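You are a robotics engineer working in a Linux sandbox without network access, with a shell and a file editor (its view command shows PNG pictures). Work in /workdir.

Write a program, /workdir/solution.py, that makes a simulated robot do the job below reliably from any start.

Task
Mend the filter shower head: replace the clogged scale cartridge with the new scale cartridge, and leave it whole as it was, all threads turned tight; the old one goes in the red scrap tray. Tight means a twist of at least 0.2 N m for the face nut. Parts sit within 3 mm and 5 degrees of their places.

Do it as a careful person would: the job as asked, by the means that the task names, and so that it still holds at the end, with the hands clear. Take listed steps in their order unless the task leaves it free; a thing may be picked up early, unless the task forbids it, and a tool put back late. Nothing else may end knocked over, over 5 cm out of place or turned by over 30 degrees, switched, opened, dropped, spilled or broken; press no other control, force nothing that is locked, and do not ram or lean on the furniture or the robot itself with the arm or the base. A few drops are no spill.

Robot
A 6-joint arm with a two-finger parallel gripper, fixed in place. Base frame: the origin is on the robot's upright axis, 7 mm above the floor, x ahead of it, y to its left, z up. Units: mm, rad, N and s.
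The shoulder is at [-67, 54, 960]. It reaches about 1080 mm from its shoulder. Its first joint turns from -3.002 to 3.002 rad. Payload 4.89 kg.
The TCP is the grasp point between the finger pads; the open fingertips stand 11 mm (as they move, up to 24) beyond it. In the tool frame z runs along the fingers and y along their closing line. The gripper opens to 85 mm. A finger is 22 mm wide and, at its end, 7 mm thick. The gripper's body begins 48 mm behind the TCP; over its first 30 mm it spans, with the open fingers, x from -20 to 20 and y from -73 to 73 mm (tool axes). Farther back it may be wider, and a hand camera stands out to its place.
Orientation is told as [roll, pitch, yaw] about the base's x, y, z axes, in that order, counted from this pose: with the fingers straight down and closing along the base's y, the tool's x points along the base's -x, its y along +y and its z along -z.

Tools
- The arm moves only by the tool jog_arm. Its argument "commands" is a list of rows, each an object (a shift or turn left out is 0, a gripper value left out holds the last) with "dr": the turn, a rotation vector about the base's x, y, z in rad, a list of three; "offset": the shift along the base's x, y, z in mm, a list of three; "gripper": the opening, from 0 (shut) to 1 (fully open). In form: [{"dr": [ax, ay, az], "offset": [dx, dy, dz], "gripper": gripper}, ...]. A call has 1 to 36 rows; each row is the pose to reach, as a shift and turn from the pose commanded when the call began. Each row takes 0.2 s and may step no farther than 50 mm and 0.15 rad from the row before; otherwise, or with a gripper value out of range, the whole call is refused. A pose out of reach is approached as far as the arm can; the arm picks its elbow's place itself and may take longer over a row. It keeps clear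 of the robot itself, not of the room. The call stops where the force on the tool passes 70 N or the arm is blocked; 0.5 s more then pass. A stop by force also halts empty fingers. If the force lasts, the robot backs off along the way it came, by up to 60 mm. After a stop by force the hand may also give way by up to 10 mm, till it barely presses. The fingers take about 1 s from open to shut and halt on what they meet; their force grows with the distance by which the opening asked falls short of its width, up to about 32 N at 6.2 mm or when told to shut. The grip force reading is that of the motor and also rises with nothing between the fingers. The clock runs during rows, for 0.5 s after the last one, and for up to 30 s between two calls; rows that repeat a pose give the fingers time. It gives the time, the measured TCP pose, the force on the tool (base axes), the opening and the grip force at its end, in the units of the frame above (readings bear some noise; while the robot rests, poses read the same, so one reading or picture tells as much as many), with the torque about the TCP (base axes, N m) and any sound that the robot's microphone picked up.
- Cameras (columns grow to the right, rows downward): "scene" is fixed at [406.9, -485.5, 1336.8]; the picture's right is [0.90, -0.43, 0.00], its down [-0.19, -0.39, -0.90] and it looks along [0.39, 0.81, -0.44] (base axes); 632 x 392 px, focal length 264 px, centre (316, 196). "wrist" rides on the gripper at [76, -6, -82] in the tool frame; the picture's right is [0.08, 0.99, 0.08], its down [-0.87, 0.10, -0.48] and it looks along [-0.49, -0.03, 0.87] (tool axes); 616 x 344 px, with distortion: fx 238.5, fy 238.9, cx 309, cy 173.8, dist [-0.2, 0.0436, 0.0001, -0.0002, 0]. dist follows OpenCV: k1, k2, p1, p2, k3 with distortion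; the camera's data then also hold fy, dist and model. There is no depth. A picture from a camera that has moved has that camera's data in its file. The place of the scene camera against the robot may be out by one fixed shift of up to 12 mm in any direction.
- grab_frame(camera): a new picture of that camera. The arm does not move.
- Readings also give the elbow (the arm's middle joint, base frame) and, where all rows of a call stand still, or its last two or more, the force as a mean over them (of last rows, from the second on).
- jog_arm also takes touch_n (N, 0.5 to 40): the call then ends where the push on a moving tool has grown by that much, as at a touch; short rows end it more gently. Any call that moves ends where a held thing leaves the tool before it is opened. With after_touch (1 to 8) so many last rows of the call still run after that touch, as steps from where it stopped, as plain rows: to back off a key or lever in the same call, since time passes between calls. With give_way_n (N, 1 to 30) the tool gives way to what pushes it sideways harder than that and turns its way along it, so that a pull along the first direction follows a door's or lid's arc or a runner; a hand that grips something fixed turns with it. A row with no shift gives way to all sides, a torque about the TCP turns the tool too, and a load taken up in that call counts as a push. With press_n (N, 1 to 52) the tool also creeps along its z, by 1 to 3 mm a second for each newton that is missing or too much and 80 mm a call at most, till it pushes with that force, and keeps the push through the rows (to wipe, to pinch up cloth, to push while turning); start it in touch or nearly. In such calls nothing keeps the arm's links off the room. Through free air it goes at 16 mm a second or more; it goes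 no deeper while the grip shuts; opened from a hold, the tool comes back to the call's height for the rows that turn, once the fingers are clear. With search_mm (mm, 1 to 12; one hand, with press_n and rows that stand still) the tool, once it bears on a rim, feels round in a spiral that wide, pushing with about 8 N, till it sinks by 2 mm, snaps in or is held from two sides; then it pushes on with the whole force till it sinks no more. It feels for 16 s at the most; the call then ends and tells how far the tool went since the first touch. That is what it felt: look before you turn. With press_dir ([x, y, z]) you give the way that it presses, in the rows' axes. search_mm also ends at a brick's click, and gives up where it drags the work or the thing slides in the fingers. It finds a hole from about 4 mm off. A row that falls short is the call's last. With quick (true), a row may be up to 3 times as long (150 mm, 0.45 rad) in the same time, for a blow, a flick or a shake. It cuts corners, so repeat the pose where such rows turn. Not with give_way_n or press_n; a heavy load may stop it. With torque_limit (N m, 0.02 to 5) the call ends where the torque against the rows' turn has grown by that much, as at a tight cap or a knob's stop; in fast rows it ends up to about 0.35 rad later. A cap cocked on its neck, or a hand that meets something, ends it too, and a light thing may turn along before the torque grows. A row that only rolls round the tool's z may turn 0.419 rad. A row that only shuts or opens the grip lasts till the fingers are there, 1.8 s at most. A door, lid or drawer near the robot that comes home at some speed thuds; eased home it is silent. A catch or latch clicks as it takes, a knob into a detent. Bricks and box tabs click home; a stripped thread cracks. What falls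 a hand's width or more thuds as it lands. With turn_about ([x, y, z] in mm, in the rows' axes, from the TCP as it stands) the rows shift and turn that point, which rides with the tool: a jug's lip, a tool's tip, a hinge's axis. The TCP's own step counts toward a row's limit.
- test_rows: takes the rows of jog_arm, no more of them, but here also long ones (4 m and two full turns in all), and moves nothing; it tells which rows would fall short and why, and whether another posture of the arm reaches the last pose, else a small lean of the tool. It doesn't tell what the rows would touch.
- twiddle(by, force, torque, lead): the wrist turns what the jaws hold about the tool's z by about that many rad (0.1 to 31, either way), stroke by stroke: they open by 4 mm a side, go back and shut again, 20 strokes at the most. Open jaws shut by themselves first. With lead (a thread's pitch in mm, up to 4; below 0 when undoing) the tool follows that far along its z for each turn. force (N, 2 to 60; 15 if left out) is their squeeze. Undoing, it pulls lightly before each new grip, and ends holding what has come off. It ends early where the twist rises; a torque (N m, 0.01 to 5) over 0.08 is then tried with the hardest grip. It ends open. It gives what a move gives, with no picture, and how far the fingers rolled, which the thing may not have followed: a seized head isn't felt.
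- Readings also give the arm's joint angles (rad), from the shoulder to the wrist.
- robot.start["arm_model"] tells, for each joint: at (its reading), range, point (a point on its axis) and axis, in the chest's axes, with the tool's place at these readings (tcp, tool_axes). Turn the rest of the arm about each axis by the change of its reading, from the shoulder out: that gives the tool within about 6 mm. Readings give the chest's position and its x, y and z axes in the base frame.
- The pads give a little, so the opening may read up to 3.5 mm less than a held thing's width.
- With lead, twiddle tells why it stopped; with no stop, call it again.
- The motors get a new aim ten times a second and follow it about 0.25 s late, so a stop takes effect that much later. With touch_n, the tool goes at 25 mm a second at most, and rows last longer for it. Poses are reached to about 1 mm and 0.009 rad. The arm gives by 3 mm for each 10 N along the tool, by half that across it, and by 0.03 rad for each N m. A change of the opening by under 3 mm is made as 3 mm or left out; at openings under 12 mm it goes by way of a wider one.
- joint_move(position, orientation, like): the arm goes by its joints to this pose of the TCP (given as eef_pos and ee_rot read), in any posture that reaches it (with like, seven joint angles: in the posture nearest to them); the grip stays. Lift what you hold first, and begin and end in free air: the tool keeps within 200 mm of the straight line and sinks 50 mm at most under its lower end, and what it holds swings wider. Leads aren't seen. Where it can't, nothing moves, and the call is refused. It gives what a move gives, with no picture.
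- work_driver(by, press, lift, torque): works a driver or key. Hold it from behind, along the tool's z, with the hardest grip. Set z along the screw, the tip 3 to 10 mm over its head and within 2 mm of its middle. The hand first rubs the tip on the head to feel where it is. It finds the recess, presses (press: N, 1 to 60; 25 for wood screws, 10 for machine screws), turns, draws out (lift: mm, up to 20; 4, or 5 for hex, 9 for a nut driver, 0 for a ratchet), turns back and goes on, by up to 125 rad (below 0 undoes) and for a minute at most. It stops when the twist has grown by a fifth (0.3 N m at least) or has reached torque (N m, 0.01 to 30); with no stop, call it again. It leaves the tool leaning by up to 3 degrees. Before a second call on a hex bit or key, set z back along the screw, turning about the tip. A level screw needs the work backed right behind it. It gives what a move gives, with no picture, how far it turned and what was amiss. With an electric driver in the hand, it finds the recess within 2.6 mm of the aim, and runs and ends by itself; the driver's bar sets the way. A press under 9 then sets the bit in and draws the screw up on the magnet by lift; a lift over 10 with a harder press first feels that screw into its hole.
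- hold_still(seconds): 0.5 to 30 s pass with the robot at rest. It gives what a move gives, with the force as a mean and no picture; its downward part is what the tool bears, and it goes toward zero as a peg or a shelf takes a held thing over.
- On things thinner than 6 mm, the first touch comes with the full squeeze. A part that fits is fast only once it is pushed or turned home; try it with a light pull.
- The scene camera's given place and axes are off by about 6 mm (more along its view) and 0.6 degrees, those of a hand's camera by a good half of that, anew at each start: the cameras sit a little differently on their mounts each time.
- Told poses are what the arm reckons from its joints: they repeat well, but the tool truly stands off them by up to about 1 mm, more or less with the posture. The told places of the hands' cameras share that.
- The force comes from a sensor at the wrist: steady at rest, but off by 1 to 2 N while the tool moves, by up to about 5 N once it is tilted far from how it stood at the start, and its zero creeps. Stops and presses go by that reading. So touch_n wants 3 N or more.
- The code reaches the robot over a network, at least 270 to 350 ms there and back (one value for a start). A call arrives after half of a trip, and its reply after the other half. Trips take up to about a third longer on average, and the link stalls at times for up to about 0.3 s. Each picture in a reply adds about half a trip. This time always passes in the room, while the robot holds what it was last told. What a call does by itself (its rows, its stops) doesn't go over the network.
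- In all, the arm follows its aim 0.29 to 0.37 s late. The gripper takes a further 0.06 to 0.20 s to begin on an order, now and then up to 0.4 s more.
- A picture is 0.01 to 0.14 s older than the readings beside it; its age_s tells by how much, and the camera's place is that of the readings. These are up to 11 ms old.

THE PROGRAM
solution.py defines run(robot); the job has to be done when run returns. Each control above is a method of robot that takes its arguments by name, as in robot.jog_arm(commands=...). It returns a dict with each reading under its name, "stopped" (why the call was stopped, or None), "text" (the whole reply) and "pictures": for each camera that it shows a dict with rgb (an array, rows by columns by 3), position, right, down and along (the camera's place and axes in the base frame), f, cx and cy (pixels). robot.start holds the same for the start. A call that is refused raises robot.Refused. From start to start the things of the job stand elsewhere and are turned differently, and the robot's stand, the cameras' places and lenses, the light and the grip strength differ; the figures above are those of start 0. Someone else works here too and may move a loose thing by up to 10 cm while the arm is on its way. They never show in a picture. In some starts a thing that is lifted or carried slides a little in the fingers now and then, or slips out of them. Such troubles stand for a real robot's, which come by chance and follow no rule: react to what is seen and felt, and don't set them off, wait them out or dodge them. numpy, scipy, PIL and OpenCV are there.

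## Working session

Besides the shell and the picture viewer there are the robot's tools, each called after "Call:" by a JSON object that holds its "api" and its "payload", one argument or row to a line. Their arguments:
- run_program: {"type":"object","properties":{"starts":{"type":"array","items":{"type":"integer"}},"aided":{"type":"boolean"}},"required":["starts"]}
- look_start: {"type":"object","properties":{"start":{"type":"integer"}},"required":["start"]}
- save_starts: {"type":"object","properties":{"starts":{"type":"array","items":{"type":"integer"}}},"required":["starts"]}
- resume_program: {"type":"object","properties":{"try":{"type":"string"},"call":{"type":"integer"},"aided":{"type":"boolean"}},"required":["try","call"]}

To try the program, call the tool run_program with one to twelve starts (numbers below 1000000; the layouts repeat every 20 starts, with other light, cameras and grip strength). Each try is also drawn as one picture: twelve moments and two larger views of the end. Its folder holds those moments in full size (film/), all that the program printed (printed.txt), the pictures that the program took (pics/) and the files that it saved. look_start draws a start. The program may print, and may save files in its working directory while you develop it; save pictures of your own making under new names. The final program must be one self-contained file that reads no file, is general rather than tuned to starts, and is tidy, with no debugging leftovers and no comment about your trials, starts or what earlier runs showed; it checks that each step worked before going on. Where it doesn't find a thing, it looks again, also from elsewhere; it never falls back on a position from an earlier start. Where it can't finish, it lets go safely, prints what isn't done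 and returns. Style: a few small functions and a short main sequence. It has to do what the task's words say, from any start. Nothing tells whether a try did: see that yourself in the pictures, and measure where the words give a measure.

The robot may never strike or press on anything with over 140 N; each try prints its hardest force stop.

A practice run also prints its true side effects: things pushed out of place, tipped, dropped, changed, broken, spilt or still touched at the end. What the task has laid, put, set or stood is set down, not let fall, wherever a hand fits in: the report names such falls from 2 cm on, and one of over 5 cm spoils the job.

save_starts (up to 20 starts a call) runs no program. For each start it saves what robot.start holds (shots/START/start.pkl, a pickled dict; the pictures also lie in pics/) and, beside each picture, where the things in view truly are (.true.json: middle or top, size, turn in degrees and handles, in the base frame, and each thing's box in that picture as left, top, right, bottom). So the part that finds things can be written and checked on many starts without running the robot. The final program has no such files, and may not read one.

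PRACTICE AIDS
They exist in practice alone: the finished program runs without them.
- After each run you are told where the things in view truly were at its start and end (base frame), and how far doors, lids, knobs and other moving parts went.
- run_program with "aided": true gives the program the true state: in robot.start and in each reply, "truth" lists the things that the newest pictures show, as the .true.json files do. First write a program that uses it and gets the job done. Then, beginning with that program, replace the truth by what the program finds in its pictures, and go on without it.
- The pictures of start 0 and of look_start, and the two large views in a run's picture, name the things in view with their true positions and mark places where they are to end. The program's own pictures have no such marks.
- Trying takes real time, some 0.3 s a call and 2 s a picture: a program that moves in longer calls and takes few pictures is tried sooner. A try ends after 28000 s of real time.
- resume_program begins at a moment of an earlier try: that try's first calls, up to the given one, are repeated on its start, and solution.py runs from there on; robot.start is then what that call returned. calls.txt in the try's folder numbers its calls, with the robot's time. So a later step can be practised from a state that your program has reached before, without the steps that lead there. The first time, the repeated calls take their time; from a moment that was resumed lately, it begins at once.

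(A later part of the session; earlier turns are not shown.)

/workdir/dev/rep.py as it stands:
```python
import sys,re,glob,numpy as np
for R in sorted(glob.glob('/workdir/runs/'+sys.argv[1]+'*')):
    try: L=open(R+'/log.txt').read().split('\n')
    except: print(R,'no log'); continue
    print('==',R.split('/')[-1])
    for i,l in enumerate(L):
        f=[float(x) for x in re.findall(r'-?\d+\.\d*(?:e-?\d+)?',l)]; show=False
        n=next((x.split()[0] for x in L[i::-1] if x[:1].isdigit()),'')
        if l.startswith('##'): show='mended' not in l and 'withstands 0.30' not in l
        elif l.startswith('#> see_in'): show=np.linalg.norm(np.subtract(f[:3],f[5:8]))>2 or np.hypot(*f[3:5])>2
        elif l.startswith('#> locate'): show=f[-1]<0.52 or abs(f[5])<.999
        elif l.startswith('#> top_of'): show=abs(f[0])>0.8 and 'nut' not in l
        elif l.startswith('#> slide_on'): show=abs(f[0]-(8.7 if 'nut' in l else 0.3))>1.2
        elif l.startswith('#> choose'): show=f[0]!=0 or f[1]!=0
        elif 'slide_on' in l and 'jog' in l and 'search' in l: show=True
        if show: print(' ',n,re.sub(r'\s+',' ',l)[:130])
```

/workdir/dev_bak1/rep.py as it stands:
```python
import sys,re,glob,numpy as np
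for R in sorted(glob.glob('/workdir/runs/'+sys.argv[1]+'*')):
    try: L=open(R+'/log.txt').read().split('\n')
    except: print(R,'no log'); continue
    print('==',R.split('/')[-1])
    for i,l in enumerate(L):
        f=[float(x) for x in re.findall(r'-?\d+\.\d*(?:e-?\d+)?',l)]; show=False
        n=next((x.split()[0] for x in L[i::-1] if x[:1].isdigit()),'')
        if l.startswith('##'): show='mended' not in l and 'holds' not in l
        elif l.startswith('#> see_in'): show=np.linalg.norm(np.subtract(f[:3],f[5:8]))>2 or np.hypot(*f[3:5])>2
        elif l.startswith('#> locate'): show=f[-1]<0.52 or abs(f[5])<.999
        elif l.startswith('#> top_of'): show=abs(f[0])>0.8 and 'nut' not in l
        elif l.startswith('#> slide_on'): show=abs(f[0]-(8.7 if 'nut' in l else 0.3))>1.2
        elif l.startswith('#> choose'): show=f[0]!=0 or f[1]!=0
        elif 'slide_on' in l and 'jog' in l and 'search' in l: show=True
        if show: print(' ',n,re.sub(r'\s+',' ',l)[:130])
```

```bash
cd /workdir && python3 dev/rep.py 020 | head -100; wc -l dev/p*.py; cat dev/build.sh
```

```text
== 020_start13
== 020_start21
  60 #> see_in_hand face nut [ 0.6 0.1 -20. ] [-2. -0.8] was [ -0. -0. -21.]
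  62 #> see_in_hand face nut [ 0.7 0.2 -20.2] [-2. -0.6] was [ 0.6 0.1 -20. ]
  316 #> see_in_hand face nut [ -1.8 -0.1 -16.9] [1.6 1.6] was [ -0.5 0.4 -16.9]
  319 #> slide_on face nut 10.274273250296687
== 020_start22
  61 #> see_in_hand face nut [ 0.9 0.1 -19. ] [-0.7 -0.8] was [ -0. -0. -21.]
  129 #> locate steel sieve [612. 420.2 787.3] [0. 0. 1.] m=0.49
  144 #> locate clogged scale cartridge [612.1 420.6 774.3] [0. 0. 1.] m=0.49
== 020_start24
  196 #> see_in_hand steel sieve [ -0.7 -0.3 -17.5] [-0.7 0.2] was [ -0.8 -0.2 -19.9]
== 020_start27
== 020_start28
  60 #> see_in_hand face nut [ 0.5 -0.1 -18.9] [-0.6 0. ] was [ -0. -0. -21.]
  128 #> locate steel sieve [871.7 131. 791.6] [0. 0. 1.] m=0.46
  143 #> locate clogged scale cartridge [872. 131.2 778.6] [0. 0. 1.] m=0.50
== 020_start29
  35 #> locate face nut [695.2 323.5 837. ] [0. 0. 1.] m=0.50
  61 #> see_in_hand face nut [ -0. -0. -18.3] [-1. 0.2] was [ -0. -0. -21.]
  144 #> locate clogged scale cartridge [695.2 323.6 786. ] [0. 0. 1.] m=0.50
  161 #> choose_grip new scale cartridge [-0.79 0. 58. ]
== 020_start31
  61 #> see_in_hand face nut [ 0.3 0.5 -18.9] [-0.3 -0.5] was [ -0. -0. -21.]
  90 ## The swirl disc is not in the fingers.
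  90 ## Looking for the swirl disc.
== 020_start32
== 020_start35
  61 #> see_in_hand face nut [ 0.1 0.2 -18.5] [-1.1 0.2] was [ -0. -0. -21.]
  237 ## The filter barrel has moved.
  237 ## Looking for the filter barrel.
== 020_start36
  54 #> see_in_hand face nut [ -0.2 -0.1 -18.5] [ 0.6 -2.1] was [ -0. -0. -21.]
  56 #> see_in_hand face nut [ -0.2 -0.2 -18.3] [ 0.8 -2. ] was [ -0.2 -0.1 -18.5]
== 020_start37
  189 ## The steel sieve has moved.
  189 ## Looking for the steel sieve.
  208 #> choose_grip steel sieve [ 1.31 0. 58. ]
  296 #> slide_on swirl disc -1.269632040769011
   65 dev/p1_const.py
  228 dev/p2_view.py
  446 dev/p3_find.py
  332 dev/p4_hand.py
 1071 total
cd /workdir; cat dev/p[0-9]_*.py "$@" > solution.py; python3 -m py_compile solution.py && wc -l solution.py
```

```bash
cd /workdir && cat dev/p1_const.py dev/p2_view.py
```

```text
"""Replace the scale cartridge of the filter shower head.

The head is a stack of rings on an upright rod. They are taken off one by one, parked on the
table and put back in the leaflet's order. Lengths are in mm, angles in rad.
"""
from collections import namedtuple

import cv2
import numpy as np
from scipy import ndimage
from scipy.optimize import least_squares
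from scipy.spatial.transform import Rotation

# A part shows as circles (radius, level on its axis as seen from the top, from the underside, kind).
# A BORE is seen with the face, a FLANK where the side faces the camera, a RIM in both cases,
# and a FOOT like a flank, but not from the top.
RIM, BORE, FLANK, FOOT = range(4)
Part = namedtuple("Part", "name radius height seat shade circles")
Pose = namedtuple("Pose", "centre axis")


def ring(name, radius, height, seat, shade, bore=5.6, bevel=1.0, collar=0.0):
    """seat: the underside's height over the table when fitted. shade: see shade_of, against the table."""
    top, mouth = (height - bevel) / 2, height / 2 - bevel
    circles = (radius, top, collar - top, RIM), (bore, mouth, -mouth, BORE), (radius, collar - top, top, FLANK)
    foot = ((0.6 * radius, -top, -top, FOOT),) if collar else ()
    return Part(name, radius, height, seat, shade, circles + foot)


NUT = ring("face nut", 15, 15, 82.5, (0.3, 0.04, -0.35), collar=4.7)
PLATE = ring("spray plate", 29, 8, 74.5, (0.2, 0.0, -0.1))
SWIRL = ring("swirl disc", 29, 8, 66.5, (0.2, 0.32, -0.3))
BARREL = ring("filter barrel", 29, 36.5, 30, (0.15, 0.0, 0.25), bore=21.6, bevel=2.0)
CARBON = ring("carbon block", 21, 10, 56, (0.16, 0.0, -0.95))
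SIEVE = ring("steel sieve", 21, 8, 48, (0.3, 0.02, -0.3))
OLD = ring("clogged scale cartridge", 21, 18, 30, (0.78, 0.02, -0.42))
NEW = ring("new scale cartridge", 21, 18, 30, (-0.6, 0.03, -0.2))
HEAD = Part("shower head", 29, 0, 0, None, ((29, 82, 0, RIM), (29, 74.5, 0, FLANK), (29, 66.5, 0, FLANK)))
SIDED = NUT, PLATE, SWIRL  # the others are the same either way up
ALIKE = (PLATE, SWIRL), (CARBON, SIEVE, OLD, NEW)  # parts of one diameter, told apart by their shade
SHADOW = 0.08, 0.0, -0.3

ROD_TOP = 97       # over the table
BOARD = 190        # how far from the rod the board under the head may reach
PITCH = 1.5        # of the nut's thread
TIGHT = 0.2        # the least twist, in N m
LEAN = 0.57        # how far the hand can pitch toward its camera over the table
TRAVEL = 140       # TCP height over the table at which empty fingers clear the head
ROUGH_TABLE = 740  # only good enough to pick a bare place at which to feel for the table
SURVEY = [(450, 500), (450, 200), (450, -100), (750, -100), (750, 180), (690, 460)]
UP = np.array([0.0, 0.0, 1.0])
CELL = 3
GRID = np.moveaxis(np.mgrid[40:1200:CELL, -660:1080:CELL], 0, -1).astype(float)


class Failed(Exception):
    """The job cannot go on."""


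class Retry(Exception):
    """A step went wrong; the part has to be found and taken anew."""


class LaidDown(Retry):
    """The part has been laid on the table for a better grip."""


# ---------------------------------------------------------------- geometry

def unit(v):
    return v / (np.linalg.norm(v, axis=-1, keepdims=True) + 1e-12)


def distance(a, b):
    """Distance seen from above."""
    return np.linalg.norm(np.asarray(a)[..., :2] - np.asarray(b)[..., :2], axis=-1)


def at_height(xy, z):
    xy = np.asarray(xy, float)[..., :2]
    return np.concatenate([xy, np.full(xy.shape[:-1] + (1,), z)], axis=-1)


def disc(xy, radius, step):
    """Grid points within a radius of xy."""
    line = np.arange(-(radius // step), radius // step + 1) * step
    grid = np.stack(np.meshgrid(line, line), axis=-1).reshape(-1, 2)
    return grid[np.hypot(*grid.T) <= radius] + np.asarray(xy)[:2]


def spokes(axis, count):
    """Unit vectors evenly spread round an axis."""
    first = unit(np.cross(axis, [0.6, 0.5, -0.62]))
    angle = np.arange(count)[:, None] * 2 * np.pi / count
    return np.cos(angle) * first + np.sin(angle) * np.cross(axis, first)


def tilt_of(axis):
    return np.arccos(min(1.0, abs(axis[2])))


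def half_span(part, axis):
    """How far a part with this axis reaches above and below its middle."""
    return part.radius * np.sin(tilt_of(axis)) + part.height / 2 * np.cos(tilt_of(axis))


def top_side(part, axis):
    """The axis that has to end pointing up; of a part that is alike either way up, the one nearer to that."""
    return axis if part in SIDED or axis[2] > 0 else -axis


def depth_in(mask):
    """For each cell of GRID, how far inside the mask it lies."""
    return ndimage.distance_transform_edt(np.pad(mask, 1))[1:-1, 1:-1] * CELL


def hand_rot(yaw, pitch):
    return Rotation.from_euler("xyz", [0, pitch, yaw])


def tip_reach(gap):
    """How far the fingertips stand beyond the TCP at this opening."""
    return np.interp(gap, [20, 30, 42, 50, 58, 66, 75, 85], [24, 23.5, 22.2, 20.9, 19.3, 17.3, 14.7, 10.8])


def hand_blocks(gap):
    """Corners of the fingers, knuckles and palm about the TCP; z is up, the camera lies toward -x."""
    half, tip = gap / 2, -tip_reach(gap)
    levels = [[(11, half, half + 8, tip), (12, half, half + 16, tip + 40)],
              [(17, half + 2, half + 28, tip + 38), (20, half / 2 + 8, half + 40, 52)],
              [(20, 0, 73, 48), (20, 0, 73, 60)]]
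    return [np.array([[x * deep, side * y, z] for deep, inner, outer, z in block
                      for x in (-1, 1) for y in (inner, outer)])
            for block in levels for side in (-1, 1)]


# ---------------------------------------------------------------- pictures

def shade_of(rgb):
    """A colour as warmth, greenness and lightness; a colour cast only adds a constant to it."""
    red, green, blue = np.moveaxis(np.log(rgb + 10), -1, 0)
    return np.stack([red - blue, green - (red + blue) / 2, (red + green + blue) / 3], axis=-1)


class View:
    """A wrist picture. mount is the correction (shift, turn) of the camera's place on the hand."""

    def __init__(self, picture, tcp, rot, gap, mount):
        self.picture, self.tcp, self.rot, self.gap = picture, tcp, rot, gap
        self.remount(mount)
        self.rgb = cv2.GaussianBlur(np.float32(picture["rgb"]), (0, 0), 0.9)
        grey = self.rgb.mean(axis=2, keepdims=True)
        self.vivid = grey + 2.5 * (self.rgb - grey)
        dx, dy = (cv2.Sobel(self.vivid, cv2.CV_32F, *way, scale=1 / 8) for way in ((1, 0), (0, 1)))
        power = (dx * dx + dy * dy).sum(axis=2)
        self.grain = np.percentile(power, 40) + 0.3
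        doubled = np.dstack([(dx * dx - dy * dy).sum(axis=2), (2 * dx * dy).sum(axis=2)])
        self.edges = np.float32(doubled / (power + 6 * self.grain)[..., None])
        soft = cv2.GaussianBlur(np.dstack([dx, dy]), (0, 0), 1.0)
        self.slope = np.linalg.norm(soft, axis=2) / (grey[..., 0] + 40)
        self.open = np.ones(power.shape, np.float32)
        for block in hand_blocks(gap):
            self.hide(tcp + rot.apply(block))

    def remount(self, mount):
        picture = self.picture
        self.origin = picture["position"] + self.rot.apply(mount[:3])
        turn = Rotation.from_rotvec(self.rot.apply(mount[3:]))
        self.axes = turn.apply([picture["right"], picture["down"], picture["along"]])

    def hide(self, corners):
        hull = cv2.convexHull(np.int32(self.project(corners).round()))
        cv2.fillPoly(self.open, [hull], 0)

    def hide_part(self, part, pose):
        rim = pose.centre + (part.radius + 3) * spokes(pose.axis, 24)
        self.hide(np.concatenate([rim + side * pose.axis * (part.height / 2 + 1) for side in (-1, 1)]))

    def project(self, points):
        picture = self.picture
        local = (points - self.origin) @ self.axes.T
        xy = np.clip(local[..., :2] / np.maximum(local[..., 2:], 1), -3, 3)
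        r2 = (xy * xy).sum(axis=-1, keepdims=True)
        k1, k2 = picture["dist"][:2]
        return xy * (1 + k1 * r2 + k2 * r2 * r2) * [picture["f"], picture["fy"]] + [picture["cx"], picture["cy"]]

    def sample(self, image, pixels):
        """Interpolated values of an image of this view; 0 outside it."""
        where = [pixels[..., 1], pixels[..., 0]]
        if image.ndim == 2:
            return ndimage.map_coordinates(image, where, order=1)
        return np.stack([self.sample(layer, pixels) for layer in np.moveaxis(image, 2, 0)], axis=-1)

    def shades(self, points):
        """The shade seen toward each point, and whether the point is in view."""
        pixels = self.project(points)
        return shade_of(self.sample(self.rgb, pixels)), self.sample(self.open, pixels) > 0.99

    def facing(self, pose):
        """1 where the camera looks straight at the top of a part, -1 where at its underside."""
        return unit(self.origin - pose.centre) @ pose.axis

    def outline(self, part, centres, axis, count):
        """Pixels, normals and visibility of a part's circles, for one centre or many."""
        rims = [spokes(axis, count if radius > 10 else count // 2) for radius, *_ in part.circles]
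        radius, over, under, kind = np.repeat(part.circles, [len(rim) for rim in rims], axis=0).T
        out, centres = np.concatenate(rims), np.asarray(centres)[..., None, :]
        facing = self.facing(Pose(centres, axis))
        points = centres + radius[:, None] * out + np.where(facing > 0, over, under)[..., None] * axis
        pixels = self.project(points)
        normals = unit(self.project(points + 0.1 * np.cross(axis, out)) - pixels)[..., ::-1] * [1, -1]
        side = (unit(self.origin - points) * out).sum(axis=-1) > 0.05
        face = abs(facing) > 0.25
        shown = np.choose(kind.astype(int), [side | face, face, side, side & (facing < 0.25)])
        return pixels, normals, shown & (self.sample(self.open, pixels) > 0.99)


def match(views, part, centres, axis=UP, count=32):
    """How well the pictures' edges follow a part's outline at each centre: 0 for clutter, up to 1."""
    if len(centres) > 3000:
        return np.concatenate([match(views, part, half, axis, count) for half in np.array_split(centres, 2)])
    total, weight = 0.0, count / 4
    for view in views:
        pixels, normals, shown = view.outline(part, centres, axis, count)
        nx, ny = normals[..., 0], normals[..., 1]
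        edges = view.sample(view.edges, pixels)
        total += (shown * (edges[..., 0] * (nx * nx - ny * ny) + edges[..., 1] * 2 * nx * ny)).sum(axis=-1)
        weight += shown.sum(axis=-1)
    return total / weight


def edge_gaps(view, part, pose, width):
    """Find the edges near an outline; returns a function that gives a pose's distances to them."""
    pixels, normals, shown = view.outline(part, *pose, 96)
    steps = np.arange(-width - 1, width + 1.01, 0.25)
    profile = view.sample(view.vivid, pixels[:, None] + steps[:, None] * normals[:, None])
    power = (ndimage.gaussian_filter1d(profile, 2, axis=1, order=1, mode="nearest") ** 2).sum(axis=2) * 16
    peaks = (power == ndimage.maximum_filter1d(power, 5, axis=1)) & (abs(steps) <= width)
    power = power * peaks
    best = np.argmax(power * np.exp(-2 * (steps / width) ** 2), axis=1)
    power = power[np.arange(len(best)), best]
    weight = shown * power / (power + 15 * view.grain)
    found = pixels + steps[best, None] * normals
    return lambda other: weight * ((view.outline(part, *other, 96)[0] - found) * normals).sum(axis=1)


def refine(views, part, pose, freedom):
    """Fit a pose to the edges, in as many of x, y, z and the two tilts as freedom says."""
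    def moved(change):
        change = np.pad(change, (0, 5 - freedom))
        return Pose(pose.centre + change[:3], unit(pose.axis + change[3:] @ spokes(pose.axis, 4)[:2] / 30))

    change = np.zeros(freedom)
    for width in (3, 2, 1.5):
        gaps = [edge_gaps(view, part, moved(change), width) for view in views]
        change = least_squares(lambda c: np.concatenate([gap(moved(c)) for gap in gaps] + [0.1 * c]),
                               change, loss="cauchy", f_scale=0.5, xtol=1e-3, ftol=1e-4).x
    return moved(change)


def likelier(views, part, expected, other, margin=0.1):
    """The expected pose, unless the other one fits the pictures clearly better."""
    return other if match(views, part, *other, 96) > match(views, part, *expected, 96) + margin else expected


def calibrate(views, xy, table):
    """Fit the camera's mount and the rod's place together to pictures of the whole head."""
    def poses(guess):
        for view in views:
            view.remount(guess[:6] * [1, 1, 1, 0.002, 0.002, 0.002])
        foot = at_height(xy + guess[6:8], table)
        return {HEAD: Pose(foot, UP), NUT: Pose(foot + (NUT.seat + NUT.height / 2 + 1 + guess[8]) * UP, UP)}

    def misfit(guess):
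        now = poses(guess)
        return np.concatenate([gap(now[part]) for part, gap in gaps] + [0.3 * guess])

    def offsets(guess):
        top = poses(guess)[HEAD].centre + NUT.seat * UP
        return np.concatenate([view.project(top) - pixel for view, pixel in zip(views, seen)] + [0.3 * guess])

    grid = disc(xy, 14, 0.8)
    seen = [view.project(at_height(grid[head_match([view], grid, table).argmax()], table + NUT.seat)) for view in views]
    guess = least_squares(offsets, np.zeros(9), loss="soft_l1").x
    for width in (3, 2.5, 2, 1.5):
        gaps = [(part, edge_gaps(view, part, pose, width)) for part, pose in poses(guess).items() for view in views]
        guess = least_squares(misfit, guess, loss="cauchy", f_scale=0.5, xtol=1e-3, ftol=1e-4).x
    return guess[:6] * [1, 1, 1, 0.002, 0.002, 0.002], poses(guess)[HEAD].centre[:2]


def head_match(views, places, table):
    nut = at_height(places, table + NUT.seat + NUT.height / 2 + 1)
    return (match(views, HEAD, at_height(places, table)) + match(views, NUT, nut)) / 2
```

```bash
cd /workdir && cat dev/p3_find.py
```

```text
# ---------------------------------------------------------------- the arm

class Arm:
    """Moves the hand to poses in the base frame. The hand points down but for a pitch about its closing line."""

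    def __init__(self, robot):
        self.robot = robot
        self.mount = np.zeros(6)
        self.note(robot.start)
        self.goal, self.yaw, self.pitch = self.pos, self.wound(), 0.0
        self.aim, self.aim_rot = self.pos, self.rot

    def note(self, reply):
        self.reply = reply
        self.pos = np.array(reply["eef_pos"], float)
        self.rot = Rotation.from_euler("xyz", reply["ee_rot"])
        self.gap = reply["finger_gap"]
        return reply["stopped"] or ""

    def wound(self):
        """The hand's yaw, counted past half a turn as the joints are wound."""
        joints, yaw = self.reply["joint angles"], self.reply["ee_rot"][2]
        return yaw + 2 * np.pi * round((joints[0] - joints[-1] - yaw) / (2 * np.pi))

    def move(self, place=None, yaw=None, pitch=None, step=40, gap=None, rest=0, **options):
        """Go straight there, by step mm a row; returns why the move was stopped, or ''."""
        place = self.goal if place is None else np.array(place, float)
        yaw, pitch = self.yaw if yaw is None else yaw, self.pitch if pitch is None else pitch
        if abs(yaw - self.wound()) > 2.8:
            self.move(self.pos, (yaw + self.wound()) / 2)
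        self.goal, self.yaw, self.pitch = place, yaw, pitch
        shift, turn = place - self.aim, (hand_rot(yaw, pitch) * self.aim_rot.inv()).as_rotvec()
        count = int(np.clip(np.ceil(max(np.linalg.norm(shift) / step, np.linalg.norm(turn) / 0.13)), 1, 36 - rest))
        grip = {} if gap is None else {"gripper": float(np.clip(gap / 85, 0, 1))}
        rows = [{"offset": (shift * share).tolist(), "dr": (turn * share).tolist(), **grip}
                for share in np.minimum(np.arange(1, count + rest + 1) / count, 1)]
        stopped = self.note(self.robot.jog_arm(commands=rows, **options))
        done = np.clip((self.pos - self.aim) @ shift / (shift @ shift + 1e-9), 0, 1) if stopped else 1
        self.track(self.aim + done * shift, Rotation.from_rotvec(done * turn) * self.aim_rot,
                   "measured" in stopped or "press_n" in options)
        return stopped

    def track(self, aim, aim_rot, reset):
        """Keep an estimate of the commanded pose, which rows count from and readings scatter about."""
        miss, twist = self.pos - aim, (self.rot * aim_rot.inv()).as_rotvec()
        gain = 1 if reset or np.linalg.norm(miss) > 2 or np.linalg.norm(twist) > 0.03 else 0.3
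        self.aim, self.aim_rot = aim + gain * miss, Rotation.from_rotvec(gain * twist) * aim_rot

    def rise(self, z, **options):
        return self.move(at_height(self.aim, max(z, self.pos[2])), **options)

    def feel(self, z, step=2, force=4):
        """Go down to height z or to a touch; returns why it stopped."""
        return self.move(at_height(self.goal, z), step=step, touch_n=force)

    def jaws(self, gap):
        self.move(self.aim, gap=gap, rest=2)

    def holds(self, part):
        return abs(self.gap - 2 * part.radius) < 3.5 and self.reply["grasp_force"] > 6

    def twiddle(self, **options):
        stopped = self.note(self.robot.twiddle(**options))
        self.goal, self.yaw = self.pos, self.wound()
        self.track(self.pos, self.rot, True)
        return stopped

    def reaches(self, places, yaw, pitch):
        turn = (hand_rot(yaw, pitch) * self.aim_rot.inv()).as_rotvec().tolist()
        rows = [{"offset": (place - self.aim).tolist(), "dr": turn} for place in places]
        return "would fall short" not in self.robot.test_rows(commands=rows)["text"]

    def look(self):
        picture = self.robot.grab_frame(camera="wrist")["pictures"]["wrist"]
        return View(picture, self.pos, self.rot, self.gap, self.mount)


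# ---------------------------------------------------------------- the bench

class Bench:
    """What is known of the table and the things on it."""

    def __init__(self):
        self.table = ROUGH_TABLE
        self.backdrop = None  # the table's shade
        self.before = None    # the first overview
        self.top = None       # cells of GRID that lie on the table
        self.free = None      # of these, the cells that no fixed thing covers
        self.rod = None
        self.tray = None      # corners of the rim
        self.loose = {}       # where each part that is off the rod was last seen

    def seat(self, part):
        return Pose(at_height(self.rod, self.table + part.seat + part.height / 2), UP)

    def lying(self, part, xy):
        return Pose(at_height(xy, self.table + part.height / 2), UP)

    def on_rod(self, part, pose):
        low = pose.centre[2] - part.height / 2 < self.table + ROD_TOP
        return low and distance(pose.centre, self.rod) < (20 if part is BARREL else 4)

    def has_room(self, part, centres, axis):
        """For each centre, whether the part could be there: not in the table, the head or another part."""
        things = [(pose.centre, other.radius if tilt_of(pose.axis) < 0.8 else other.height / 2, half_span(other, pose.axis))
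                  for other, pose in self.loose.items() if other is not part]
        floor = centres[..., 2] - half_span(part, axis) + 4
        room = floor > self.table
        for middle, radius, rise in things + [(at_height(self.rod, self.table), HEAD.radius - 8, BARREL.seat)]:
            room &= (distance(centres, middle) > radius) | (floor > middle[2] + rise)
        return room

    def bare(self, views, places):
        """For each place, the share of views that show bare table there; NaN where none sees it."""
        points, bare, count = at_height(places, self.table), 0.0, 0
        for view in views:
            shade, seen = view.shades(points)
            alike = (abs(shade - self.backdrop - [0.03, 0, -0.15]) < [0.19, 0.09, 0.7]).all(axis=-1)
            bare += seen & alike & (view.sample(view.slope, view.project(points)) < 0.06)
            count += seen
        return bare / np.where(count, count, np.nan)

    def is_red(self, shade):
        return (shade - self.backdrop) @ [0.15, -1, 0] > 0.2

    def red(self, views, places, level):
        """For each place, the share of views that show red at that level; NaN where none sees it."""
        red, count = 0.0, 0
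        for view in views:
            shade, seen = view.shades(at_height(places, self.table + level))
            red += seen & self.is_red(shade)
            count += seen
        return red / np.where(count, count, np.nan)

    def novelty(self, views, points):
        """For each point, how surely a new overview shows a thing there that the first did not: 0 to 1."""
        total, count = 0.0, 0.5
        for old, new in zip(self.before, views):
            (was, seen_then), (now, seen) = old.shades(points), new.shades(points)
            unlike = np.minimum(*(np.linalg.norm((now - other) / [0.1, 0.06, 0.4], axis=-1) for other in (was, self.backdrop)))
            total += (seen_then & seen & ~self.is_red(now)) * np.clip(unlike - 0.5, 0, 1)
            count += seen_then & seen
        return total / count

    def without_others(self, views, part):
        """The views, with all loose parts but this one blanked out."""
        for view in views:
            for other, pose in self.loose.items():
                if other is not part:
                    view.hide_part(other, pose)
        return views

    def chart(self, views):
        """Learn the table's shade and extent and what covers it."""
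        middle = at_height(disc(np.mean(SURVEY, axis=0) + [60, 0], 300, 10), self.table)
        shades = [shade[seen] for shade, seen in (view.shades(middle) for view in views)]
        self.backdrop = np.median(np.concatenate(shades), axis=0)
        labels, _ = ndimage.label(self.bare(views, GRID) > 0.55)
        self.free = labels == np.bincount(labels[labels > 0], minlength=2)[1:].argmax() + 1
        if self.free.sum() * CELL ** 2 < 1e5:
            raise Failed("the table was not found")
        hull = cv2.convexHull(cv2.findNonZero(np.uint8(self.free)))
        self.top = cv2.fillPoly(np.zeros(self.free.shape, np.uint8), [hull], 1) > 0

    def find_tray(self, views):
        labels, _ = ndimage.label(ndimage.binary_fill_holes(self.red(views, GRID, 24) > 0.7))
        areas = np.bincount(labels.ravel()) * CELL ** 2
        for label in np.flatnonzero((areas > 7000) & (areas < 17000)):
            box = cv2.minAreaRect(np.float32(GRID[labels == label]))
            if self.top[labels == label].mean() > 0.5 and np.allclose(sorted(box[1]), [100, 122], atol=22):
                self.tray = cv2.boxPoints(box).astype(float)
                return True
        return False

    def obstacles(self, part, xy):
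        """The tops (x, y, z) of what stands near xy, but for the part itself."""
        depth = depth_in(self.top & ~self.free)
        fixed = depth > 7
        board = np.where(depth > 24, 36, 8)
        tops = np.where(distance(GRID, self.rod) < BOARD, board, np.minimum(5 * depth, 150))
        things = [np.column_stack([GRID[fixed], self.table + tops[fixed]]),
                  at_height(disc(self.rod, 32, 4), self.table + NUT.seat),
                  at_height(disc(self.rod, 8, 4), self.table + ROD_TOP),
                  at_height(np.concatenate(np.linspace(self.tray, np.roll(self.tray, 1, axis=0), 30)), self.table + 26)]
        things += [at_height(disc(pose.centre, other.radius + 1, 4), pose.centre[2] + half_span(other, pose.axis))
                   for other, pose in self.loose.items() if other is not part]
        things = np.concatenate(things)
        return things[distance(things, xy) < 260]

    def vantage(self, xy):
        """xy, or else the nearest place that is in reach and away from the tall things on the table."""
        low = self.free | ~self.top | (distance(GRID, self.rod) < BOARD)
        places = GRID[(depth_in(low) > 85) & (distance(GRID, [0, 0]) < 950)]
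        nearest = places[distance(places, xy).argmin()]
        return xy if distance(nearest, xy) < CELL else nearest

    def parking(self, part, pitch, taken):
        """A roomy place near the head, away from the table's edge and in reach with the hand so pitched."""
        wishes = [(depth_in(self.free), 75), (depth_in(self.top), 170), (distance(GRID, self.rod), 135),
                  (distance(GRID, self.tray.mean(axis=0)), 145), (880 - distance(GRID, [-280 * max(pitch, 0), 0]), 0)]
        others = [pose.centre for other, pose in self.loose.items() if other is not part]
        wishes += [(distance(GRID, place), 100) for place in others + taken]
        cost = distance(GRID, self.rod) + sum(10 * np.maximum(wanted - room, 0) for room, wanted in wishes)
        return GRID[self.free][cost[self.free].argmin()]


# ---------------------------------------------------------------- finding things

def look_at(arm, bench, xy, height=TRAVEL, yaw=0.0, back=0):
    """A picture of a place, with the open, empty hand that high over the table and that far back."""
    if arm.pos[2] < bench.table + TRAVEL - 5:
        arm.rise(bench.table + TRAVEL)
    place = at_height(xy, bench.table + height) - hand_rot(yaw, 0).apply([back + 0.3 * (height - TRAVEL), 0, 0])
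    arm.move(place if height > 280 else at_height(bench.vantage(place), place[2]), yaw, 0.0, gap=85, rest=1)
    if arm.gap < 83:
        arm.jaws(85)
    return arm.look()


def overview(arm, bench):
    arm.rise(bench.table + 300, gap=85)
    views = []
    for xy in SURVEY:
        arm.move(at_height(xy, bench.table + 410), 0.0, 0.0)
        views.append(arm.look())
    return views


def looks_like(bench, views, part, pose):
    """Whether what faces up at this pose has the part's shade, not that of a shadow or a part of its size."""
    axis = pose.axis * np.copysign(1, pose.axis[2])
    rivals = [other.shade for other in next((group for group in ALIKE if part in group), ())]
    if tilt_of(axis) < 0.8:
        radii = (part.radius + part.circles[1][0]) / 2 + np.array([-2, 0, 2])
        points = axis * part.height / 2 + radii[:, None, None] * spokes(axis, 32)
    else:
        rim = spokes(axis, 48)
        points = axis * np.mean(part.circles[0][1:3]) + part.radius * rim[rim[:, 2] > 0.85 * rim[:, 2].max()]
        rivals.append(SHADOW)
    shades = np.concatenate([shade[seen] for shade, seen in (view.shades(pose.centre + points) for view in views)])
    if not len(shades):
        return False
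    off = np.linalg.norm((np.median(shades, axis=0) - bench.backdrop - [part.shade, *rivals]) / [0.15, 0.08, 0.35], axis=1)
    return off[0] < min(3.5, off.min() + 0.5)


def which_way_up(views, part, pose):
    """The pose of the swirl disc or spray plate with its axis pointing out of the face that has the jets."""
    view = max(views, key=lambda v: abs(v.facing(pose)))
    normal = np.sign(view.facing(pose)) * pose.axis
    circles = np.arange(14, 26)[:, None, None] * spokes(normal, 96)
    shade, seen = view.shades(pose.centre + normal * part.height / 2 + circles)
    pattern = abs(np.fft.rfft(seen * (shade[..., 2] - np.median(shade[..., 2])))) / 48
    return Pose(pose.centre, normal if pattern[:, 12:26].max() > 0.018 else -normal)


def is_there(bench, views, part, pose, least):
    return match(views, part, *pose) > least and bench.has_room(part, *pose) and looks_like(bench, views, part, pose)


def best_fit(bench, views, part, centres, axis=UP, least=0.6):
    """The part's pose near one of these centres, or None where the pictures do not show it."""
    scores = match(views, part, centres, axis) * bench.has_room(part, centres, axis)
    for _ in range(4):
        if scores.max(initial=0) < least - 0.15:
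            break
        centre = centres[scores.argmax()]
        pose = refine(views, part, Pose(centre, axis), 2)
        if is_there(bench, views, part, pose, least):
            return pose
        scores[np.linalg.norm(centres - centre, axis=1) < 10] = 0
    return None


def best_of(views, part, poses):
    return max(filter(None, poses), key=lambda pose: match(views, part, *pose, 96), default=None)


def find_flat(bench, views, part, xy, radius):
    centres = bench.lying(part, disc(xy, radius, 1.5)).centre
    poses = [best_fit(bench, views, part, centres, axis, 0.65) for axis in ((UP, -UP) if part is NUT else (UP,))]
    return best_of(views, part, poses)


def find_standing(bench, views, part, xy, radius):
    centres = at_height(disc(xy, radius, 2), bench.table + part.radius)
    axes = sorted(spokes(UP, 48), key=lambda axis: -match(views, part, centres, axis, 20).max())
    return best_of(views, part, [best_fit(bench, views, part, centres, axis, 0.3) for axis in axes[:6]])


def find_on_rod(bench, views, part):
    lifts = np.arange(0, ROD_TOP - part.seat, 1.0)
    return best_fit(bench, views, part, bench.seat(part).centre + lifts[:, None] * UP, least=0.42)


def find_propped(bench, views, part, xy, radius):
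    """Look for the part on or against another thing, at any tilt: its shape in one view, its depth in the others."""
    guesses, centres = [], at_height(disc(xy, radius, 3), bench.table + 20)
    for index in range(300):
        rise, turn, view = (index + 0.5) / 150 - 1, 2.4 * index, views[index % len(views)]
        axis = np.append(np.sqrt(1 - rise ** 2) * np.array([np.cos(turn), np.sin(turn)]), rise)
        centre = centres[match([view], part, centres, axis, 20).argmax()]
        line = centre + np.arange(-20, 90, 2)[:, None] * unit(view.origin - centre)
        scores = match(views, part, line, axis) * bench.has_room(part, line, axis)
        guesses.append((scores.max(), Pose(line[scores.argmax()], axis)))
    guesses.sort(key=lambda guess: -guess[0])
    poses = [refine(views, part, refine(views, part, pose, 5), 5) for _, pose in guesses[:14]]
    props = bench.obstacles(part, xy)
    return best_of(views, part, [pose for pose in poses if is_there(bench, views, part, pose, 0.4)
                                 and min(match([view], part, *pose) for view in views) > 0.15
                                 and (distance(props, pose.centre) < part.radius + 25).any()])


def find_as_left(bench, views, part, last):
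    if bench.on_rod(part, last):
        return find_on_rod(bench, views, part)
    if tilt_of(last.axis) > 1.4:
        return best_fit(bench, views, part, at_height(disc(last.centre, 5, 1), last.centre[2]), last.axis, 0.3)
    return find_flat(bench, views, part, last.centre, 25)


def find_anyhow(bench, views, part, xy):
    """The part's pose near xy, with the usual ways to lie tried first."""
    pose = best_of(views, part, [find_flat(bench, views, part, xy, 50), find_on_rod(bench, views, part)])
    for finder in find_standing, find_propped:
        if not pose or match(views, part, *pose) < 0.78:
            other = finder(bench, views, part, xy, 45)
            pose = likelier(views, part, pose, other, 0.07) if pose and other else pose or other
    return pose


def suspects(bench, views, near):
    """Places at which a stray part may lie: where something new shows, where it was last, and the head."""
    marks = np.max([ndimage.gaussian_filter(bench.novelty(views, at_height(GRID, bench.table + level)), 2)
                    for level in (8, 22)], axis=0) * bench.top
    places = []
    while len(places) < 5 and marks.max() > 0.25:
        places.append(GRID.reshape(-1, 2)[marks.argmax()])
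        marks[distance(GRID, places[-1]) < 45] = 0
    for place in bench.rod, near[:2]:
        if all(distance(place, other) > 25 for other in places):
            places.append(place)
    return places


def search(arm, bench, part, near):
    """Look all over the table for a part, wherever and however it lies."""
    wide, finds = bench.without_others(overview(arm, bench), part), []
    for view in wide + bench.before:
        view.hide_part(HEAD._replace(height=ROD_TOP), Pose(at_height(bench.rod, bench.table + ROD_TOP / 2), UP))
    bench.find_tray(wide)
    for place in suspects(bench, wide, near):
        views = bench.without_others([look_at(arm, bench, place, 175, yaw, 30) for yaw in (-1.3, 0.0, 1.3)], part)
        pose = find_anyhow(bench, views, part, place)
        if pose:
            body = pose.centre + 0.7 * part.radius * spokes(pose.axis, 16)
            finds.append((match(views, part, *pose) + 0.6 * bench.novelty(wide, body).mean(), pose, views))
            if finds[-1][0] > 0.85:
                break
    if not finds:
        raise Retry(f"The {part.name} is nowhere to be seen.")
    return max(finds, key=lambda find: find[0])[1:]


def locate(arm, bench, part, undisturbed):
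    """Where the part is now, and how well the pictures match that."""
    last = bench.loose.get(part, bench.seat(part))
    views = [look_at(arm, bench, last.centre)] if undisturbed else []
    pose = undisturbed and find_as_left(bench, views, part, last)
    if not pose:
        print(f"Looking for the {part.name}.")
        pose, views = search(arm, bench, part, last.centre)
    if part in (PLATE, SWIRL) and not bench.on_rod(part, pose):
        if tilt_of(pose.axis) > 0.8:
            ahead = pose.axis * np.copysign(1, pose.axis[:2] @ pose.centre[:2])
            views.append(look_at(arm, bench, pose.centre, yaw=np.arctan2(ahead[1], ahead[0]), back=70))
        pose = which_way_up(views, part, pose)
    bench.loose[part] = pose
    return pose, match(views, part, *pose)


def top_of(arm, bench, part, above=6):
    """Feel the height over the table of the top of a part on the rod, from a little above it."""
    gap = 2 * part.radius - 13
    clear = bench.table + part.seat + part.height + tip_reach(gap)
    arm.move(at_height(bench.rod, clear + above))
    arm.jaws(gap)
    arm.feel(clear - 4)
    height = arm.pos[2] - tip_reach(arm.gap) - bench.table
    arm.rise(arm.pos[2] + 5)
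    return height


def find_head(arm, bench, views):
    """Find the rod, the table's height beside it and the camera's true place on the hand."""
    places = GRID[bench.top & (depth_in(~bench.free) > 20) & (distance(GRID, [0, 0]) < 1020)]
    scores = head_match(views, places, bench.table)
    for _ in range(4):
        place = places[scores.argmax()]
        scores[distance(places, place) < 30] = 0
        view, around = look_at(arm, bench, place, 290), disc(place, 20, 1)
        closer = head_match([view], around, bench.table)
        if closer.max() > 0.47:
            break
    else:
        raise Failed("the shower head was not found")
    bench.rod = around[closer.argmax()]
    views = views + [view] + [look_at(arm, bench, bench.rod, yaw=yaw) for yaw in (-1.5, 1.5, 0.0)]
    views = [view for view in views if view.shades(at_height(disc(bench.rod, 45, 9), bench.table + 80))[1].all()]
    arm.mount, bench.rod = calibrate(views, bench.rod, bench.table)
    error = top_of(arm, bench, PLATE, 8) - NUT.seat
    if abs(error) > 3.5:
        raise Failed("the spray plate was not felt where it was seen")
    bench.table += error
    arm.mount, bench.rod = calibrate(views, bench.rod, bench.table)


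def survey(arm, bench):
    """Find the table, the head, the tray and the new cartridge."""
    bench.before = overview(arm, bench)
    views = list(bench.before)
    bench.chart(views)
    room = np.minimum(depth_in(bench.free), 130) - 0.1 * distance(GRID, np.mean(SURVEY, axis=0))
    arm.move(at_height(GRID.reshape(-1, 2)[room.argmax()], bench.table + 300), gap=20)
    arm.move(at_height(arm.goal, bench.table + 75))
    if not arm.feel(bench.table - 20, step=3):
        raise Failed("the table was not felt")
    bench.table = arm.pos[2] - tip_reach(arm.gap)
    arm.rise(bench.table + 290)
    bench.chart(views)
    find_head(arm, bench, views)
    for shift in ([0, 0], [0, -200], [0, 200], [-200, 0]):
        views.append(look_at(arm, bench, bench.rod + shift, 300))
        for view in views:
            view.remount(arm.mount)
        bench.chart(views)
        new = best_fit(bench, views, NEW, bench.lying(NEW, GRID[depth_in(bench.top & ~bench.free) > 12]).centre)
        if bench.find_tray(views) and new:
            break
    else:
        raise Failed("the red tray was not found" if new else "the new cartridge was not found")
    bench.loose[NEW] = new
    movable = (distance(GRID, new.centre) < 34) | (depth_in(~(bench.red(views, GRID, 10) > 0.3)) < 15)
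    bench.free = ~ndimage.binary_opening(~(bench.free | movable & bench.top), iterations=3)
```

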